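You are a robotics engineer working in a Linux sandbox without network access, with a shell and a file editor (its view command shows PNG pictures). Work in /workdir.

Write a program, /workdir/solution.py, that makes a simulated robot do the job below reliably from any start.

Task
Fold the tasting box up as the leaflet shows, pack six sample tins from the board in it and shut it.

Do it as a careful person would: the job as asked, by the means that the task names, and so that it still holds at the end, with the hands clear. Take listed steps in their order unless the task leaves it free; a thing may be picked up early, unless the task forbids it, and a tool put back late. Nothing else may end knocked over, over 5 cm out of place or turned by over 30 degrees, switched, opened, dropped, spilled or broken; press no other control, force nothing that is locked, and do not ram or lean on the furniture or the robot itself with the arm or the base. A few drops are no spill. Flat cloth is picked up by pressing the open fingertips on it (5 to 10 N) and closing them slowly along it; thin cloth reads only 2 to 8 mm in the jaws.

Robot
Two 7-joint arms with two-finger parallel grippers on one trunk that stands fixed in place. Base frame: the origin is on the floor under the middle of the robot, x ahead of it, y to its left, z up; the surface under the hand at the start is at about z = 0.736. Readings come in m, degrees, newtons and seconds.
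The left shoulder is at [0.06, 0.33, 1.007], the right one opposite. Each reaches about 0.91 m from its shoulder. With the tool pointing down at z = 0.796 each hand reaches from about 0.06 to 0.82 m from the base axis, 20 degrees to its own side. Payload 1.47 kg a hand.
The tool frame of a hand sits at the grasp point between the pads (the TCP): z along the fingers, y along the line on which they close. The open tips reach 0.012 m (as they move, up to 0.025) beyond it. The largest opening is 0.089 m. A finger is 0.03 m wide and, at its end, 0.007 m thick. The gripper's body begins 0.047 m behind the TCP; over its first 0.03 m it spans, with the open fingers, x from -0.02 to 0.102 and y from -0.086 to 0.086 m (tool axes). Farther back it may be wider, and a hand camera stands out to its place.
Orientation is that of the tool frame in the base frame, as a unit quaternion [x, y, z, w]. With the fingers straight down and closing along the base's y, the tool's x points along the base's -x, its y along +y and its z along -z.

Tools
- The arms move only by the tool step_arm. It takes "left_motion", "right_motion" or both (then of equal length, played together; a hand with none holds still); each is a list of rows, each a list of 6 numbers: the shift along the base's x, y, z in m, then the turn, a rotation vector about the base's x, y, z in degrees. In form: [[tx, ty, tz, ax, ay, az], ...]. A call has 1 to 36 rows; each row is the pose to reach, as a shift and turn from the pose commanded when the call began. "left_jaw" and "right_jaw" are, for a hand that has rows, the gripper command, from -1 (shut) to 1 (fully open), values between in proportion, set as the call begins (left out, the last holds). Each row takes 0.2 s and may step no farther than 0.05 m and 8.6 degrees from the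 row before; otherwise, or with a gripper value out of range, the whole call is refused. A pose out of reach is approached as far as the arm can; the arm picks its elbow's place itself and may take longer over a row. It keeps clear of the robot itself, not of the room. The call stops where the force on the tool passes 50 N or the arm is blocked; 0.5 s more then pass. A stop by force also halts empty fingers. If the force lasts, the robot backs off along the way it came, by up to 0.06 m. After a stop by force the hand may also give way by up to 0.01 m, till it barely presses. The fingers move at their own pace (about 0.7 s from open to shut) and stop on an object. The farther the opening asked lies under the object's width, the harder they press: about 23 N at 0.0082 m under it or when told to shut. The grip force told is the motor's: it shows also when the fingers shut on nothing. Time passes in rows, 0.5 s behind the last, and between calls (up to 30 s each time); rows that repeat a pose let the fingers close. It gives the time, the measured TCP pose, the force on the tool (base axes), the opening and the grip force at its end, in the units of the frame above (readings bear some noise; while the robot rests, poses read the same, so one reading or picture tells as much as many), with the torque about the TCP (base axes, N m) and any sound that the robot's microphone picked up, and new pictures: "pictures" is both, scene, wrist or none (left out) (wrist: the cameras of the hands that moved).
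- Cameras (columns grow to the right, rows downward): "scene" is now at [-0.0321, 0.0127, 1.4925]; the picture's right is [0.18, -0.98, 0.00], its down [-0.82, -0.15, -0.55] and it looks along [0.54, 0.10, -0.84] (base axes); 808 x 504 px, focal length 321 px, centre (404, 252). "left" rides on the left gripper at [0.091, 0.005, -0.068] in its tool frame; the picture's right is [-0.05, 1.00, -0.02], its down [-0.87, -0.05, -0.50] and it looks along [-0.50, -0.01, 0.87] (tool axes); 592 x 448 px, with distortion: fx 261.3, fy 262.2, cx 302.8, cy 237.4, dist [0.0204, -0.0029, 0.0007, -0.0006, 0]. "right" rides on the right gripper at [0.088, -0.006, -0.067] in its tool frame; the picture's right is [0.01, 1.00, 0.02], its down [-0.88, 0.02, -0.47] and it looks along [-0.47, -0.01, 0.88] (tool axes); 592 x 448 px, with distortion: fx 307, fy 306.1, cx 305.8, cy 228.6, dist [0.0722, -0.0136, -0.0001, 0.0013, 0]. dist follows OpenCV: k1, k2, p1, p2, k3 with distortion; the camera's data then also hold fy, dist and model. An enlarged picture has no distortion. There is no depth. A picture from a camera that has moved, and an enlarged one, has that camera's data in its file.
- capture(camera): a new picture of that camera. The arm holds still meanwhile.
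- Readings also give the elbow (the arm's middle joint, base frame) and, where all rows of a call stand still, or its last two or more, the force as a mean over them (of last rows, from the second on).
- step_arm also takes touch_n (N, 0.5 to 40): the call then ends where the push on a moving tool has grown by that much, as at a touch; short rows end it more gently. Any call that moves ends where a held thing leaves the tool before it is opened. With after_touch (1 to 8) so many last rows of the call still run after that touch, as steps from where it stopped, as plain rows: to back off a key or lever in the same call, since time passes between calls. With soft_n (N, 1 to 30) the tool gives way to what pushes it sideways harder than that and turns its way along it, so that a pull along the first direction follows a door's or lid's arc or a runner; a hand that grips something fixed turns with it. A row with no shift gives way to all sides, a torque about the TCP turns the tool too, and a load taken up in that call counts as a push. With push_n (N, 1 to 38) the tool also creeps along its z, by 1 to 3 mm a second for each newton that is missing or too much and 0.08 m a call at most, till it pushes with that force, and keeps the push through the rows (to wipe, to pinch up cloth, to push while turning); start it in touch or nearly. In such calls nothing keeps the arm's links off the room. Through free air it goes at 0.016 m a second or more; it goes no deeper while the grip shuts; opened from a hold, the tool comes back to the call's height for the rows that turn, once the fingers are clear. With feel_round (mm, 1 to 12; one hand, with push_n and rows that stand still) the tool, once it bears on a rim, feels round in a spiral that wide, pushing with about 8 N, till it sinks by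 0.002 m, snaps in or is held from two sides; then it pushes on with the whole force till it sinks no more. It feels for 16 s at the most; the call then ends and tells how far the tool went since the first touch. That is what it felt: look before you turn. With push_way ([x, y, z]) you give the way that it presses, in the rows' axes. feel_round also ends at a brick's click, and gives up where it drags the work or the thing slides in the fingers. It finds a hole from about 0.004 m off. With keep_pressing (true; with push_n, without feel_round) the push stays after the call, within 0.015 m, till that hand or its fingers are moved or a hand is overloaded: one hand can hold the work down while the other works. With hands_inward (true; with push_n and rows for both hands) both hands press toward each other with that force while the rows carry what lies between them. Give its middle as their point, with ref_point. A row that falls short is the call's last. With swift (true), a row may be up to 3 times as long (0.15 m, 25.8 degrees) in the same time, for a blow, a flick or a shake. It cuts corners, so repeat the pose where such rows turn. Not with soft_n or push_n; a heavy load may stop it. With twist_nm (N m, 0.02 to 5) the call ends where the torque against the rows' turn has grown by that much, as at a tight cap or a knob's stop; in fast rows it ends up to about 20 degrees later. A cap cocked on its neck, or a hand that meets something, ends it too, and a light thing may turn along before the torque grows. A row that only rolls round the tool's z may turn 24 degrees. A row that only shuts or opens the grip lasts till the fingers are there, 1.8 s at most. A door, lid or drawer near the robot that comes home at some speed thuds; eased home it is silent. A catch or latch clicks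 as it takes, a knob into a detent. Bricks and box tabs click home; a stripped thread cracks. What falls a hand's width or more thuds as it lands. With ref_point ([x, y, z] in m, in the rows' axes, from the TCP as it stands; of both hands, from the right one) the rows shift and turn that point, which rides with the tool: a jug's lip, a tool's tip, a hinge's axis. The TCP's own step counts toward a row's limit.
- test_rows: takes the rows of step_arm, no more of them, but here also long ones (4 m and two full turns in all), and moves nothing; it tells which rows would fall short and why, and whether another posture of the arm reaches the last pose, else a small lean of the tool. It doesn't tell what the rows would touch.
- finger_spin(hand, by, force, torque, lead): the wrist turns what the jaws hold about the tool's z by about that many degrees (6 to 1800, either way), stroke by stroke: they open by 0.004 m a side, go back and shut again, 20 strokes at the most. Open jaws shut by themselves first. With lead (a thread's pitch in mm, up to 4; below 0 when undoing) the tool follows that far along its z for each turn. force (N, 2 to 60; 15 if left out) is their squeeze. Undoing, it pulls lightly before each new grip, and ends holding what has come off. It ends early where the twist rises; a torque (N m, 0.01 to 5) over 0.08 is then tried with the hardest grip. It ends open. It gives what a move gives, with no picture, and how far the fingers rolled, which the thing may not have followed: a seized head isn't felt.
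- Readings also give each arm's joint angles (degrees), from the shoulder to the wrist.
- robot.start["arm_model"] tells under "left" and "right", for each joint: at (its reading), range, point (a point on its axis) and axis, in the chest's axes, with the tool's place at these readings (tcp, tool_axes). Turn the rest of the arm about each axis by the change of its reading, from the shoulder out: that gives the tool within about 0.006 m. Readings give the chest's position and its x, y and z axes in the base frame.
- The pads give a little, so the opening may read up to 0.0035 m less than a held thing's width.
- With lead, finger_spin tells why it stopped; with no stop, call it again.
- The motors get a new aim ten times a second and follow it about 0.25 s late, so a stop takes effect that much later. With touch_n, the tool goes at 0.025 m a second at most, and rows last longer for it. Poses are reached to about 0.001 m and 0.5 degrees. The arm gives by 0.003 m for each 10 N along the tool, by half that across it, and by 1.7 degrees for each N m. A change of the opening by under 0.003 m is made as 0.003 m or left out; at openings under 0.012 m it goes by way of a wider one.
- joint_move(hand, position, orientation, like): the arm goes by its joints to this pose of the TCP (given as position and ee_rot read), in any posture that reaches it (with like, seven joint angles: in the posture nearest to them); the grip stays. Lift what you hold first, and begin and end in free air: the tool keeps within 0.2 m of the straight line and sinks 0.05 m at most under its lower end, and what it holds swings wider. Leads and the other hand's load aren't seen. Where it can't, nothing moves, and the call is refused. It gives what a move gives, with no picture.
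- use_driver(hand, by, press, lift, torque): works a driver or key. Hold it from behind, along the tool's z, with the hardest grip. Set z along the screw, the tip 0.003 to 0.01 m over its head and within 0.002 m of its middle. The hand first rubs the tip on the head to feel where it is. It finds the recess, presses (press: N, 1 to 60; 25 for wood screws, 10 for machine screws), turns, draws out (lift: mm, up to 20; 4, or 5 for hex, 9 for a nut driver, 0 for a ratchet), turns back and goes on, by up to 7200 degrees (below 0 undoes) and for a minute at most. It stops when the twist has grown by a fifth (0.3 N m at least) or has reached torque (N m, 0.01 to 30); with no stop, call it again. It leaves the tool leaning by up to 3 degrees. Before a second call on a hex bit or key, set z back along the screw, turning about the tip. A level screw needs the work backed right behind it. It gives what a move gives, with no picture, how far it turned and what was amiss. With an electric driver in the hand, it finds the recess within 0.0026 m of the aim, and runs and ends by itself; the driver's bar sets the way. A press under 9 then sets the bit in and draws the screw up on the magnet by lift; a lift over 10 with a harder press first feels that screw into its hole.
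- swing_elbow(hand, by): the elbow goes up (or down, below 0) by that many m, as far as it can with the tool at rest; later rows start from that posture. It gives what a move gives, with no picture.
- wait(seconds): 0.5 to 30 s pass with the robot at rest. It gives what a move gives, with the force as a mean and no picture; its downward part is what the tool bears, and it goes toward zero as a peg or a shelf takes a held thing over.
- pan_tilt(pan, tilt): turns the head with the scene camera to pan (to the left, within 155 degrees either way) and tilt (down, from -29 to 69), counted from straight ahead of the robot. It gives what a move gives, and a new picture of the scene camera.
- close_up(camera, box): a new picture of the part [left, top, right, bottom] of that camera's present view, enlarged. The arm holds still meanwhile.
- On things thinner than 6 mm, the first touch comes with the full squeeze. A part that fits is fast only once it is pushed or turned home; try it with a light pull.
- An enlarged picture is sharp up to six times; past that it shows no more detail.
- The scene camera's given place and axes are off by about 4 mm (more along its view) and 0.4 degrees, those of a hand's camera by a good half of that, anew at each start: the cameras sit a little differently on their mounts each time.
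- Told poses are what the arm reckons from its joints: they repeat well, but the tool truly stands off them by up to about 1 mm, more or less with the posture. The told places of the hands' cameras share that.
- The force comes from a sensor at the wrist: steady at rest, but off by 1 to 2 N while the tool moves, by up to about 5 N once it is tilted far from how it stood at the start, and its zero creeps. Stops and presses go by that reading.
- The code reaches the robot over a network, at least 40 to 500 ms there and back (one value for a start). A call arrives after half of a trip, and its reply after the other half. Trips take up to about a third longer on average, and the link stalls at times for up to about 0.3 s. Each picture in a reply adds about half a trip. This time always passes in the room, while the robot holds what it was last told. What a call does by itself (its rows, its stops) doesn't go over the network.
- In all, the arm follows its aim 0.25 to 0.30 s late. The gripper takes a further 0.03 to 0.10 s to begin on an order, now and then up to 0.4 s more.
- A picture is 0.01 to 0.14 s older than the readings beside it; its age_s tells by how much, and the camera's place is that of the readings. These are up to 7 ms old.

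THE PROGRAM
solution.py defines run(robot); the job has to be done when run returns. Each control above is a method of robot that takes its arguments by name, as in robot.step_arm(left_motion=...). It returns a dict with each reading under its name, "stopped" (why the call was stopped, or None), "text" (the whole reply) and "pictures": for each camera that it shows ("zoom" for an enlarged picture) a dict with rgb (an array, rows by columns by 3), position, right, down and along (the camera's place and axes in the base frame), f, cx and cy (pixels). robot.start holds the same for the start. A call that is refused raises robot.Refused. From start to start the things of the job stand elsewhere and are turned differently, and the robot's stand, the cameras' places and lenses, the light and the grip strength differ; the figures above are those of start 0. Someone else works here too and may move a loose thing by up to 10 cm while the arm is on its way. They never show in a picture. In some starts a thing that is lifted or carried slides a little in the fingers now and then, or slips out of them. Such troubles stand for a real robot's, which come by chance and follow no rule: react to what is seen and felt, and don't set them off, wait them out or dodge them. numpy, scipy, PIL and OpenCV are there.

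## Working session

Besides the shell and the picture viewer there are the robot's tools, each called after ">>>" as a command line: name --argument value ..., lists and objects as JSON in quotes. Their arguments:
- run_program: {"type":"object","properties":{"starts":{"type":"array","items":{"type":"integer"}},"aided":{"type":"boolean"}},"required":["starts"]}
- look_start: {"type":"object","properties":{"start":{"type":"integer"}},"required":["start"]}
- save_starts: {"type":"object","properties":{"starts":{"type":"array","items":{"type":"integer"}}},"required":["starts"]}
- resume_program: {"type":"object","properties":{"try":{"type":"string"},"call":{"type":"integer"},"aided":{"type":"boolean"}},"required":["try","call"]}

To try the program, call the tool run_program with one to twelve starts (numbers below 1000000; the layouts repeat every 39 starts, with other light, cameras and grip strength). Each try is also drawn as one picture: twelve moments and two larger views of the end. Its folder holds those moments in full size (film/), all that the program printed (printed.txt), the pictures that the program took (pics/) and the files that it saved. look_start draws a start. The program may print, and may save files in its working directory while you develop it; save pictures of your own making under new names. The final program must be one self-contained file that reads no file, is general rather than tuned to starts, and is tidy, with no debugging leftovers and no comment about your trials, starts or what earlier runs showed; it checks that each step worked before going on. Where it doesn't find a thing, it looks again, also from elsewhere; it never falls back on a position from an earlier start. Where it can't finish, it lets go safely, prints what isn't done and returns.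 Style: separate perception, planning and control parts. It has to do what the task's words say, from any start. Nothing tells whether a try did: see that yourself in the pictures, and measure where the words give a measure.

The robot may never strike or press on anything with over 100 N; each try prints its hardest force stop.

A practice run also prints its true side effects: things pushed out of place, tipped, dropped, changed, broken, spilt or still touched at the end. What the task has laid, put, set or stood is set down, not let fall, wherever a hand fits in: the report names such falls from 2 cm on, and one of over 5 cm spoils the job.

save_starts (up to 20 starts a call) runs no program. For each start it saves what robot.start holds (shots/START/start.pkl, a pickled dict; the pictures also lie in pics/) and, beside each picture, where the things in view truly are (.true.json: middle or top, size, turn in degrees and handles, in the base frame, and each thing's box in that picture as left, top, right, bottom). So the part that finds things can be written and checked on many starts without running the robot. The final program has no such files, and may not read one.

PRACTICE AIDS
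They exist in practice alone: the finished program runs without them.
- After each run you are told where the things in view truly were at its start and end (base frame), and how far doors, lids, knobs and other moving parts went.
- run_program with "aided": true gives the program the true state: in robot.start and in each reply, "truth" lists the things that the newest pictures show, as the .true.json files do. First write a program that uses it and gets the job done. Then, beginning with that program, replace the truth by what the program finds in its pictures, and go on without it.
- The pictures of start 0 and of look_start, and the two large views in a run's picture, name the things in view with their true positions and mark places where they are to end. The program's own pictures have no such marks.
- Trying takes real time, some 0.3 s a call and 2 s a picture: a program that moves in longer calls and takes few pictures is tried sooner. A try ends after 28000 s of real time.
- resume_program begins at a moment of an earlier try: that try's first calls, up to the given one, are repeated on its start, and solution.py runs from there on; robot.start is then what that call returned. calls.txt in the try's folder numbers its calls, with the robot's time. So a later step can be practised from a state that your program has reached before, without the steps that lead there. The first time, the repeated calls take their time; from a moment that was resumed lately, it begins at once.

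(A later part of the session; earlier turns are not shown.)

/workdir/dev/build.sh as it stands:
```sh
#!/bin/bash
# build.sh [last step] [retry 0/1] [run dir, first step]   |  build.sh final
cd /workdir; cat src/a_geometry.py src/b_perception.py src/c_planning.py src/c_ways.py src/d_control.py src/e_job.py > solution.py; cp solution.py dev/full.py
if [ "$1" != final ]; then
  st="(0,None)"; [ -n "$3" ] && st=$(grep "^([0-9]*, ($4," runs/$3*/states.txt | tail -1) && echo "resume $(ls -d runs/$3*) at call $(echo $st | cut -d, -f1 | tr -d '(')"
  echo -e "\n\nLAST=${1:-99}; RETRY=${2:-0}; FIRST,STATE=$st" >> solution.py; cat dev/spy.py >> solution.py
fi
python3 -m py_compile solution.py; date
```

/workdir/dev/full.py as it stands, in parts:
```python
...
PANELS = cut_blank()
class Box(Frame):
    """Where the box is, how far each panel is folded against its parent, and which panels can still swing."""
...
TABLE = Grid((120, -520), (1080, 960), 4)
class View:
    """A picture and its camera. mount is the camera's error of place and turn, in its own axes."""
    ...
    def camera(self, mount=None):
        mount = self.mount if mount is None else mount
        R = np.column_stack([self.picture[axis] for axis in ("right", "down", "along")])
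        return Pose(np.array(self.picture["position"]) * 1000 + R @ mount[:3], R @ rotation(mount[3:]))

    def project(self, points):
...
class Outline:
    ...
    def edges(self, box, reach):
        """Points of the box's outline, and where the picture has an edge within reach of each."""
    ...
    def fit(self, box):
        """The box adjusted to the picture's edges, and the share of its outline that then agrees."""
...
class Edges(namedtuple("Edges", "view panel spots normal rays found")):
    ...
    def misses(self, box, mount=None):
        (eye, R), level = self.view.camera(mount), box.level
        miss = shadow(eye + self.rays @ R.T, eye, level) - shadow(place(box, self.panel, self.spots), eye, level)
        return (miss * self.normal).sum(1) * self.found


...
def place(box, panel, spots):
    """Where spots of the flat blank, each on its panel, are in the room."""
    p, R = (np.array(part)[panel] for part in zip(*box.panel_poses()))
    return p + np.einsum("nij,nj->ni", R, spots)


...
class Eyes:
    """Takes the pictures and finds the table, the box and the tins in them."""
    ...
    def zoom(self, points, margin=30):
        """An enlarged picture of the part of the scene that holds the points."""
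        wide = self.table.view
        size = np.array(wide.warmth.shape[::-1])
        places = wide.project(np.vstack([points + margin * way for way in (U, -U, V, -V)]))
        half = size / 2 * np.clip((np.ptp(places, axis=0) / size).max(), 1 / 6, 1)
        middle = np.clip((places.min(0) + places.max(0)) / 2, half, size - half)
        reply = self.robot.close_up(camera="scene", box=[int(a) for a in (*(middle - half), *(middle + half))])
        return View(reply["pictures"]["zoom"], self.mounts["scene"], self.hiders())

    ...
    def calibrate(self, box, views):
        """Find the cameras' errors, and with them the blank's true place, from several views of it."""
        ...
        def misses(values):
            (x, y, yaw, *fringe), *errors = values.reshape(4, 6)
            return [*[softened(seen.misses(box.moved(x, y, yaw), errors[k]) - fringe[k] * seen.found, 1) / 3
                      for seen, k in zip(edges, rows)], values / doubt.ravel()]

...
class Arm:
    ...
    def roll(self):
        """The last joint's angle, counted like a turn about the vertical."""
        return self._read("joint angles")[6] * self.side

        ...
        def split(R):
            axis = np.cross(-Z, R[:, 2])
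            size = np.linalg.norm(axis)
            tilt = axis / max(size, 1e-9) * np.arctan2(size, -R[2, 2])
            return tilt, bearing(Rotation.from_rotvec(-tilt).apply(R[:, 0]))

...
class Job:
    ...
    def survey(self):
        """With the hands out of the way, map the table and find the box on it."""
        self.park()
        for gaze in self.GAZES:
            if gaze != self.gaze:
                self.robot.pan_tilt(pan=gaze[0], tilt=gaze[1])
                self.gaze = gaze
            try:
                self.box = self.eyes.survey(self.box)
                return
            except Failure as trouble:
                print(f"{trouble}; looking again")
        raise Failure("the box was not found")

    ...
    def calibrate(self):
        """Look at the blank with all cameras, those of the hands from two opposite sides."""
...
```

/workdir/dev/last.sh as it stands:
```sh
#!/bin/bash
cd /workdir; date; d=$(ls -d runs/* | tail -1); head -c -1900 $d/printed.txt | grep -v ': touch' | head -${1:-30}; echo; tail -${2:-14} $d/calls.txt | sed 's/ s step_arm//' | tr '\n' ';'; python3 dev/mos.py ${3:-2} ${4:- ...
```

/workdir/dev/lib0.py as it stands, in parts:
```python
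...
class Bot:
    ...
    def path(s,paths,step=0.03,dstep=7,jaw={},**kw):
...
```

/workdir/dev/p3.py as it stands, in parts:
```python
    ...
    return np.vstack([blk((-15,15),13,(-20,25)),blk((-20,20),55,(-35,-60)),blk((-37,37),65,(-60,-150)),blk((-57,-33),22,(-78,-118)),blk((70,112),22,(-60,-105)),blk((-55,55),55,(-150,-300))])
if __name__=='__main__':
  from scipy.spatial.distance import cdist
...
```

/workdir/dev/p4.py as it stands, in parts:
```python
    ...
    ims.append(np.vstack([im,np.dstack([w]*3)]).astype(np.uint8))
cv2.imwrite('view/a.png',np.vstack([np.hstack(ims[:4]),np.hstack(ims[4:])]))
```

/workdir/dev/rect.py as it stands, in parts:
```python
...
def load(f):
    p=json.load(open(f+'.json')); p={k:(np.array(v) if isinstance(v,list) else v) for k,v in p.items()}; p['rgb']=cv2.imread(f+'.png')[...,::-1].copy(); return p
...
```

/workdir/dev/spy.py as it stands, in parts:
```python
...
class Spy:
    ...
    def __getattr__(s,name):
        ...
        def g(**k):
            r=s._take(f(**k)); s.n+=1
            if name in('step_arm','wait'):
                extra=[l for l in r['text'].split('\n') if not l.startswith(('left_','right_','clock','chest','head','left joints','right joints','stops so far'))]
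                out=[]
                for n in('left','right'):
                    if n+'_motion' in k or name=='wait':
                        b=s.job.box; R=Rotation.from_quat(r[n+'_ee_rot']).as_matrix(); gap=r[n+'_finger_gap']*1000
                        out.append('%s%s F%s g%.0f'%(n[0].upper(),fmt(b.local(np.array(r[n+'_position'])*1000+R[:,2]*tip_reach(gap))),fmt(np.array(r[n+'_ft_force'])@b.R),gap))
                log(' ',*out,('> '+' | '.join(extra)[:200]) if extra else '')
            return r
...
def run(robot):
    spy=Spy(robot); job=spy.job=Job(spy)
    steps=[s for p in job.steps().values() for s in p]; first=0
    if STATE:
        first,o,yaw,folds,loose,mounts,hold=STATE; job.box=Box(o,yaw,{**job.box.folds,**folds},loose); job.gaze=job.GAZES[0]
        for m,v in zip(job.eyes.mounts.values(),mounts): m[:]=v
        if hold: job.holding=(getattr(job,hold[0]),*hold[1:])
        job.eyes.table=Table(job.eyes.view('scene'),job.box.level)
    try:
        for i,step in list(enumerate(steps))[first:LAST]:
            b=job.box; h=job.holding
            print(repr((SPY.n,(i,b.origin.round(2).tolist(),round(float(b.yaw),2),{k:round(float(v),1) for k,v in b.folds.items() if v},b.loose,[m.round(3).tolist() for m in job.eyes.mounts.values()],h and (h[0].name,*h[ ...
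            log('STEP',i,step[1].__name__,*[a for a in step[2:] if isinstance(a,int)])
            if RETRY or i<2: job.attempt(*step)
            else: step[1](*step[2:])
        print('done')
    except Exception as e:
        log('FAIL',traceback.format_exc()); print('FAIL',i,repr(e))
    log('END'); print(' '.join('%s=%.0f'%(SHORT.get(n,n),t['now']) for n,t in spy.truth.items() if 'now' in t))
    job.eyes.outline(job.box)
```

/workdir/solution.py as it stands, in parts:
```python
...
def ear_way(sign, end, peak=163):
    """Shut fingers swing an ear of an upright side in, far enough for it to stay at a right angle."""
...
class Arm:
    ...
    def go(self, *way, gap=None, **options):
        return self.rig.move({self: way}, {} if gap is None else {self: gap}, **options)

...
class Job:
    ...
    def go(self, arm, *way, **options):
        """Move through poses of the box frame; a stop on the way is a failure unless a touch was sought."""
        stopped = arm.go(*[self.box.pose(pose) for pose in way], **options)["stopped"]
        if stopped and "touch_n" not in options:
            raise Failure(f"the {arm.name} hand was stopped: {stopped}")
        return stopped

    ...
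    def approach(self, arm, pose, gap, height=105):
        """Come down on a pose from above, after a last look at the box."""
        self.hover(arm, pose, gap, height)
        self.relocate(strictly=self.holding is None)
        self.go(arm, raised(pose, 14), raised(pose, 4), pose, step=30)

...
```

```bash
cd /workdir && cat > dev/fits.py <<'E'
import sys,pickle,json,glob; sys.path.insert(0,'dev')
from full import *
from rect import load
class AnyTable: inside=np.full(TABLE.points.shape[:2],99.); clear=None
def fits(run):
    d=glob.glob(f'runs/{run}*')[0]; pics=[f[:-5] for f in sorted(glob.glob(d+'/pics/*.json')) if 'true' not in f]; meta=[json.load(open(f+'.json')) for f in pics]
    names=[l.split()[0] for l in open(d+'/calls.txt') if l[0].isdigit() and any(k in l for k in('capture','close_up','pan_tilt'))]
    calls=[int(''.join(c for c in n if c.isdigit())) for n in names]; calls=([0]*len(pics)+calls)[-len(pics):]
    for F in pickle.load(open(d+'/fits.pkl','rb')):
        c=[i for i,m in enumerate(meta) if calls[i]<=F['n'] and abs(m['cx']-F['cx'])<0.2 and np.abs(np.array(m['position'])-F['pos']).max()<1e-3]
        yield F['n'],View(load(pics[c[-1]]),F['mount'],F['hiders']),Box(*F['box'])
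def outline(v,b):
    e=Eyes(None,None); e.table=AnyTable; return e.outline(b,v)
if __name__=='__main__':
    ims=[]
    for n,v,b in fits(sys.argv[1]):
        if str(n) not in sys.argv[2:]: continue
        im=v.picture['rgb'][...,::-1].copy(); o=outline(v,b)
        for h in v.hiders: cv2.polylines(im,[cv2.convexHull(v.project(h).astype(np.int32))],True,(255,120,0),1)
        try:
            b,q=o.fit(b); e=o.edges(b,3); m=e.misses(b)
            for p,ok in zip(v.project(place(b,e.panel,e.spots)),e.found&(abs(m)<2.5)): cv2.circle(im,tuple(p.round().astype(int)),2,(0,255,0) if ok else (0,0,255),-1)
        except Failure as e: print(e)
        cv2.putText(im,str(n),(5,25),0,1,(0,0,255),2); ims.append(cv2.resize(im,(640,400),interpolation=cv2.INTER_AREA))
    ims+=[ims[0]*0]*(len(ims)%2); cv2.imwrite('view/a.png',np.vstack([np.hstack(ims[i:i+2]) for i in range(0,len(ims),2)]))
E
sed -n '1,3p;102,106p' runs/046_start0/calls.txt; python3 dev/fits.py 046_start0 42 85 101 106
```

```text
1 2.5 s step_arm
2 5.2 s step_arm
3 6.6 s pan_tilt
102 187.6 s step_arm
103 193.8 s step_arm
104 194.7 s step_arm
105 196.4 s step_arm
106 196.7 s close_up
```

View /workdir/view/a.png

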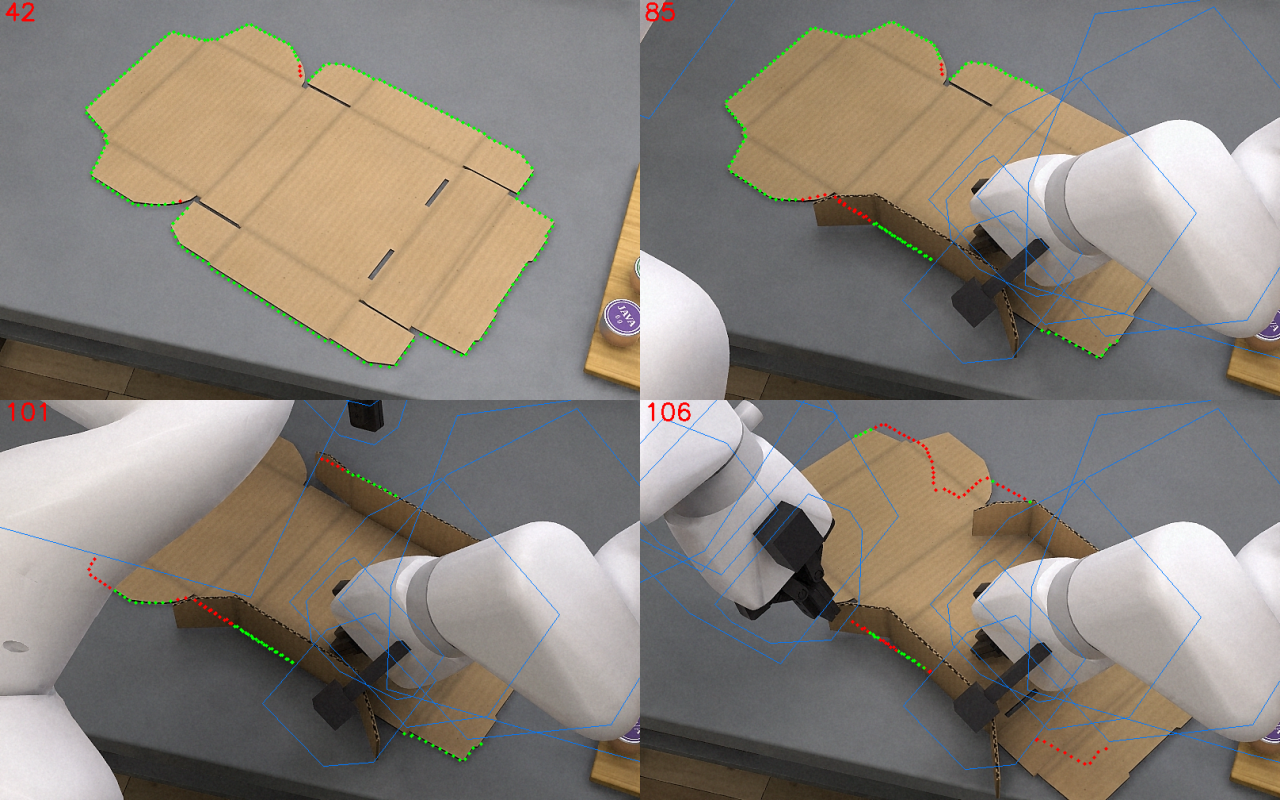

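```bash
cd /workdir && python3 - <<'E'
s=open('dev/spy.py').read()
s=s.replace("if n+'_motion' in k or name=='wait':","if n+'_motion' in k or (s.job.holding and s.job.holding[0].name==n) or (name=='wait' and s.job.holding):")
s=s.replace("    try:\n        for i,step","    if 'tweak' in globals(): tweak(job)\n    try:\n        for i,step")
open('dev/spy.py','w').write(s)
E
dev/build.sh 5 0 046_start0 4; cat >> solution.py <<'E'
def tweak(j):
    def fold_ear(arm,sign,end):
        way=ear_way(sign,end); j.approach(arm,way[0],0,95)
        for i in range(1,len(way),4): j.go(arm,*way[i:i+4]); SPY.capture(camera='scene')
    j.fold_ear=fold_ear
E
```

```text
resume runs/046_start0 at call 99
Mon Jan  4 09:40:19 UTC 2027
```

>>> resume_program --try "046_start0" --call 99 --aided true

```text
start 0: the program ran to its end; ended at 203 s after 19 calls; force stops 0; side effects: taster is still touched; picture: runs/047_start0/film.png
truly, at the start (base frame, m): tasting box middle [0.488, 0.217, 0.738], turned -104.0 degrees; sample tin middle [0.476, -0.179, 0.757], turned -33.0 degrees; tasting box inside top [0.49, 0.217, 0.739], turned -104.0 degrees; sample tin middle [0.411, -0.06, 0.757], turned -138.0 degrees; sample tin middle [0.551, -0.178, 0.757], turned -73.0 degrees; sample tin middle [0.408, -0.14, 0.757], turned 45.0 degrees; sample tin middle [0.555, -0.107, 0.757], turned -127.0 degrees; sample tin middle [0.465, -0.077, 0.757], turned -89.0 degrees; tasting box right side middle [0.461, 0.11, 0.738], turned to 0.0 degrees (shut 90.0, open 0.0); board middle [0.478, -0.122, 0.741], turned -93.0 degrees; tasting box right front ear middle [0.369, 0.133, 0.738], turned to -0.0 degrees (shut 90.0, open 0.0); tasting box front wall middle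 [0.397, 0.24, 0.738], turned to -0.0 degrees (shut 90.0, open 0.0); tasting box wall top middle [0.371, 0.247, 0.738], turned to -0.0 degrees (shut 90.0, open 0.0); tasting box inner wall middle [0.345, 0.253, 0.738], turned to 0.0 degrees (shut 90.0, open 0.0); tasting box right back ear middle [0.551, 0.088, 0.738], turned to 0.0 degrees (shut 90.0, open 0.0); tasting box back wall middle [0.578, 0.195, 0.738], turned to -0.0 degrees (shut 90.0, open 0.0)
truly, at the end (base frame, m): tasting box middle [0.454, 0.19, 0.738], turned -20.0 degrees; sample tin middle [0.476, -0.179, 0.757], turned -33.0 degrees; tasting box inside top [0.454, 0.192, 0.739], turned -20.0 degrees; sample tin middle [0.411, -0.06, 0.757], turned -138.0 degrees; sample tin middle [0.551, -0.178, 0.757], turned -73.0 degrees; sample tin middle [0.408, -0.14, 0.757], turned 45.0 degrees; sample tin middle [0.555, -0.107, 0.757], turned -127.0 degrees; sample tin middle [0.465, -0.077, 0.757], turned -89.0 degrees; tasting box left side middle [0.373, 0.22, 0.762], turned to 91.8 degrees (shut 90.0, open 0.0); tasting box right back ear middle [0.561, 0.248, 0.762], turned to 16.8 degrees (shut 90.0, open 0.0); tasting box front wall middle [0.421, 0.103, 0.738], turned to 0.8 degrees (shut 90.0, open 0.0); tasting box left front ear middle [0.325, 0.144, 0.763], turned to -38.0 degrees (shut 90.0, open 0.0); tasting box wall top middle [0.412, 0.077, 0.739], turned to 0.1 degrees (shut 90.0, open 0.0); tasting box back wall middle [0.486, 0.278, 0.738], turned to 0.0 degrees (shut 90.0, open 0.0); tasting box right lid wing middle [0.612, 0.328, 0.738], turned to 0.3 degrees (shut 90.0, open 0.0); tasting box right side middle [0.536, 0.16, 0.762], turned to 85.7 degrees (shut 90.0, open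 0.0)
truly, parts that move: tasting box right side turns from 90 (shut) to 0 (open) degrees: 0 at the start, 0 to 147.4 on the way, 85.7 at the end; tasting box right front ear turns from 90 (shut) to 0 (open) degrees: -0 at the start, -30.2 to 0.1 on the way, -13 at the end; tasting box front wall turns from 90 (shut) to 0 (open) degrees: -0 at the start, -0 to 4.3 on the way, 0.8 at the end; tasting box wall top turns from 90 (shut) to 0 (open) degrees: -0 at the start, -0 to 0.1 on the way, 0.1 at the end; tasting box inner wall turns from 90 (shut) to 0 (open) degrees: 0 at the start, 0 to 0 on the way, 0 at the end; tasting box right back ear turns from 90 (shut) to 0 (open) degrees: 0 at the start, -30.2 to 36.8 on the way, 16.8 at the end; tasting box back wall turns from 90 (shut) to 0 (open) degrees: -0 at the start, -16.7 to -0 on the way, 0 at the end; tasting box left front ear turns from 90 (shut) to 0 (open) degrees: -0 at the start, -70.3 to -0 on the way, -38 at the end
done
Ls=92 fw=1 Lfe=-38 top=0 in=0 Lbe=-38 bw=0 Rs=86 Rbe=17 Rw=0 lid=7
```

```bash
cd /workdir && cat runs/047_start0/log.txt | cut -c1-200
```

```text
100 183s STEP 4 fold_back_ear -1  Ls=92 Lfe=-38 Lbe=-38 Rs=86
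101 186s   L[82.1 -130.9 72.4] F[0.2 -0.2 0.2] g0 R[-19.5 44.1 4.7] F[-2.8 1.5 27.2] g0   Rbe=-13
102 186s   fit [477.2 200.7 72.9] q0.66 err[-0.8 -2.3 0.1 -0.1] 
103 189s   L[80.6 -130.8 26.5] F[0.2 -0.0 0.2] g0 R[-18.1 44.1 4.7] F[-2.8 1.6 26.9] g0  
104 190s   L[110.2 -94.2 26.4] F[0.4 -1.1 0.7] g0 R[-18.1 44.0 4.7] F[-3.0 1.5 27.3] g0   Rs=87 Rbe=11
106 192s   L[108.4 -64.6 29.4] F[9.3 -11.4 -1.6] g0 R[-17.6 45.3 6.3] F[-5.1 2.0 29.8] g0   fw=2 bw=-10 Rbe=28 lid=7
108 194s   L[89.8 -54.0 38.8] F[27.7 -18.7 11.9] g0 R[-24.4 51.8 7.4] F[-18.2 10.0 31.0] g0   fw=4 bw=-16 Rs=116 Rbe=34
110 196s   L[52.7 -68.5 39.3] F[23.5 -14.8 11.7] g0 R[-25.2 49.1 7.5] F[-15.6 6.7 25.8] g0   fw=3 bw=-12 Rs=108 Rbe=36
112 198s   L[51.6 -69.0 38.9] F[22.3 -15.4 11.5] g0 R[-25.0 49.5 7.3] F[-16.4 7.7 27.8] g0   bw=-12 Rs=107
114 200s   L[69.6 -53.4 37.8] F[1.5 -15.4 12.1] g0 R[-17.8 56.2 7.9] F[-5.3 11.8 23.9] g0   bw=-13 Rs=109
116 202s   L[93.2 -50.2 66.8] F[-0.3 0.1 0.2] g0 R[-16.8 53.3 4.7] F[-2.1 9.2 26.0] g0   fw=1 bw=0 Rs=86 Rbe=17
117 202s END 
```

```bash
cd /workdir && cat > dev/resid.py <<'E'
import sys; sys.path.insert(0,'dev')
from fits import *
import collections
np.set_printoptions(suppress=True,precision=1,linewidth=170)
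acc=collections.defaultdict(lambda:[[],[]]); names=list(PANELS)
for run in sys.argv[1:]:
    F=list(fits(run)); i=[k for k,(n,v,b) in enumerate(F) if v.picture.get('dist') is not None][0]
    e=Eyes(None,None); e.table=AnyTable; views=[v for n,v,b in F[i-1:i+4]]
    for v,c in zip(views,('scene','left','left','right','right')): v.mount=e.mounts[c]
    b=e.calibrate(F[i][2],views); print(run,b.origin,round(b.yaw,2))
    for k,v in enumerate(views):
        E=e.outline(b,v).edges(b,3); m=E.misses(b); print('  view',k,len(m),'mean %.2f sd %.2f'%(np.median(m[E.found]),m[E.found].std()))
        for p,s,x,f in zip(E.panel,E.spots,m,E.found):
            if not f: continue
            o=PANELS[names[p]].outline[:,:2]; d=[abs((bb-a)[0]*(s[1]-a[1])-(bb-a)[1]*(s[0]-a[0]))/np.linalg.norm(bb-a) for a,bb in zip(o,np.roll(o,-1,0))]; j=int(np.argmin(d))
            nm=names[p].replace('left ','').replace('right ','')
            key=(nm,j,int(s[0]) if nm=='wing' and j<2 else 0); acc[key][k>0].append(x)
for k in sorted(acc): print(k,*['%.1f(%d)'%(np.median(a),len(a)) if a else '-' for a in acc[k]],end='; ')
E
python3 dev/resid.py 046_start0 046_start14
```

```text
046_start0 [474.9 199.4 736.1] 74.03
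  view 0 221 mean 0.46 sd 0.65
  view 1 156 mean 1.03 sd 0.70
  view 2 195 mean 1.00 sd 0.89
  view 3 111 mean 0.29 sd 0.67
  view 4 122 mean 0.28 sd 0.61
046_start14 [484.5 274.7 736.8] 72.63
  view 0 220 mean 0.19 sd 0.77
  view 1 146 mean 0.10 sd 0.88
  view 2 192 mean 0.23 sd 1.19
  view 3 122 mean 0.62 sd 0.74
  view 4 128 mean 0.67 sd 0.61
('back ear', 1, 0) 0.4(24) 0.5(67); ('back ear', 2, 0) 0.7(12) 0.8(36); ('back ear', 3, 0) 0.4(18) 0.5(56); ('front ear', 1, 0) 0.5(24) 0.4(48); ('front ear', 2, 0) 0.8(12) 0.8(24); ('front ear', 3, 0) 0.2(20) 0.2(45); ('inner wall', 0, 0) 0.5(14) 0.3(22); ('inner wall', 1, 0) 0.8(32) 0.8(88); ('inner wall', 2, 0) 0.1(14) 0.4(42); ('lid', 0, 0) 1.9(2) 1.8(4); ('lid', 1, 0) 1.8(4) 2.2(8); ('lid', 2, 0) 1.3(2) 1.7(4); ('side', 1, 0) 0.1(84) 0.3(249); ('tab', 1, 0) -0.1(16) 0.2(46); ('tuck', 0, 0) 0.7(14) 1.0(23); ('tuck', 1, 0) 0.1(42) 0.5(42); ('tuck', 2, 0) 0.6(14) 0.8(21); ('wing', 0, 130) 3.5(1) 3.5(4); ('wing', 0, 134) 3.6(4) 3.7(12); ('wing', 0, 139) 3.4(4) 3.5(12); ('wing', 0, 143) 2.7(4) 2.9(12); ('wing', 1, 148) 1.7(4) 1.8(11); ('wing', 1, 153) 1.5(4) 1.6(11); ('wing', 1, 159) 0.9(4) 1.0(11); ('wing', 1, 164) 0.2(4) 0.2(11); ('wing', 2, 0) 0.5(36) 0.8(76); ('wing', 3, 0) 1.1(28) 1.1(56); 
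```

```bash
cd /workdir && ls -la . src dev && wc -l src/*
```

```text
.:
total 120
drwxr-xr-x 10 agent agent  4096 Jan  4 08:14 .
drwxr-xr-x 22 root  root   4096 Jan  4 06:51 ..
drwxr-xr-x  2 agent agent  4096 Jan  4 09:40 __pycache__
drwxr-xr-x  2 agent agent  4096 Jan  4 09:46 dev
drwxr-xr-x  2 agent agent  4096 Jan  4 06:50 pics
drwxr-xr-x 50 agent agent  4096 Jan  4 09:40 runs
drwxr-xr-x 42 agent agent  4096 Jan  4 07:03 shots
-rw-r--r--  1 agent agent 67029 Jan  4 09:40 solution.py
drwxr-xr-x  2 agent agent  4096 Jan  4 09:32 src
drwxr-xr-x  3 agent agent  4096 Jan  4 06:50 start0
drwxr-xr-x  2 agent agent  4096 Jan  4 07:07 view

dev:
total 248
drwxr-xr-x  2 agent agent  4096 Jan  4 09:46 .
drwxr-xr-x 10 agent agent  4096 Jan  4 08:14 ..
-rw-r--r--  1 agent agent  3594 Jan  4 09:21 a_old.py
-rw-r--r--  1 agent agent  2546 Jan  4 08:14 aid.py
-rw-r--r--  1 agent agent   613 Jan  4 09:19 boards.py
-rwxr-xr-x  1 agent agent   597 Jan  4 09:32 build.sh
-rw-r--r--  1 agent agent  4977 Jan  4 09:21 d_old.py
-rw-r--r--  1 agent agent  1077 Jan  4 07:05 e1.py
-rw-r--r--  1 agent agent   769 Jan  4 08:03 e10.py
-rw-r--r--  1 agent agent  1049 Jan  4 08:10 e11.py
-rw-r--r--  1 agent agent  1196 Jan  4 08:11 e12.py
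-rw-r--r--  1 agent agent  1455 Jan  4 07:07 e2.py
-rw-r--r--  1 agent agent   846 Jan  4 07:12 e3.py
-rw-r--r--  1 agent agent   731 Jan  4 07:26 e4.py
-rw-r--r--  1 agent agent  1037 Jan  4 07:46 e5.py
-rw-r--r--  1 agent agent   651 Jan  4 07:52 e6.py
-rw-r--r--  1 agent agent   764 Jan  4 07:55 e7.py
-rw-r--r--  1 agent agent   607 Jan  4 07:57 e8.py
-rw-r--r--  1 agent agent  1146 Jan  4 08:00 e9.py
-rw-r--r--  1 agent agent  1760 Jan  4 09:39 fits.py
-rw-r--r--  1 agent agent 62136 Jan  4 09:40 full.py
-rw-r--r--  1 agent agent  7640 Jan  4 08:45 job1.py
-rw-r--r--  1 agent agent  8804 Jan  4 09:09 job2.py
-rwxr-xr-x  1 agent agent   255 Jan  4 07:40 last.sh
-rw-r--r--  1 agent agent 11416 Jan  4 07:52 lib0.py
-rwxr-xr-x  1 agent agent   143 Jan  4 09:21 mk.sh
-rw-r--r--  1 agent agent   600 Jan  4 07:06 mos.py
-rw-r--r--  1 agent agent  1834 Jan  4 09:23 p1.py
-rw-r--r--  1 agent agent  1107 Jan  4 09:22 p2.py
-rw-r--r--  1 agent agent  2110 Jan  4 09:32 p3.py
-rw-r--r--  1 agent agent   787 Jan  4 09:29 p4.py
-rw-r--r--  1 agent agent  1548 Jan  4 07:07 rect.py
-rw-r--r--  1 agent agent  1246 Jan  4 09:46 resid.py
-rw-r--r--  1 agent agent  4368 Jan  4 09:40 spy.py
-rw-r--r--  1 agent agent  1068 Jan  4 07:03 survey.py
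-rw-r--r--  1 agent agent   410 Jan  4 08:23 t1.py
-rw-r--r--  1 agent agent   229 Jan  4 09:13 t2.py
-rw-r--r--  1 agent agent   390 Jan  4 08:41 t3.py
-rw-r--r--  1 agent agent  1929 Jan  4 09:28 t4.py
-rw-r--r--  1 agent agent   865 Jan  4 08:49 top.py

src:
total 84
drwxr-xr-x  2 agent agent  4096 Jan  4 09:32 .
drwxr-xr-x 10 agent agent  4096 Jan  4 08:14 ..
-rw-r--r--  1 agent agent  6797 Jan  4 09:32 a_geometry.py
-rw-r--r--  1 agent agent 17406 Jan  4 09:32 b_perception.py
-rw-r--r--  1 agent agent  4802 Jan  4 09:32 c_planning.py
-rw-r--r--  1 agent agent  8898 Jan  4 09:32 c_ways.py
-rw-r--r--  1 agent agent  5812 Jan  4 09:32 d_control.py
-rw-r--r--  1 agent agent 18421 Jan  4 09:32 e_job.py
  198 src/a_geometry.py
  339 src/b_perception.py
   95 src/c_planning.py
  211 src/c_ways.py
  133 src/d_control.py
  411 src/e_job.py
 1387 total
```

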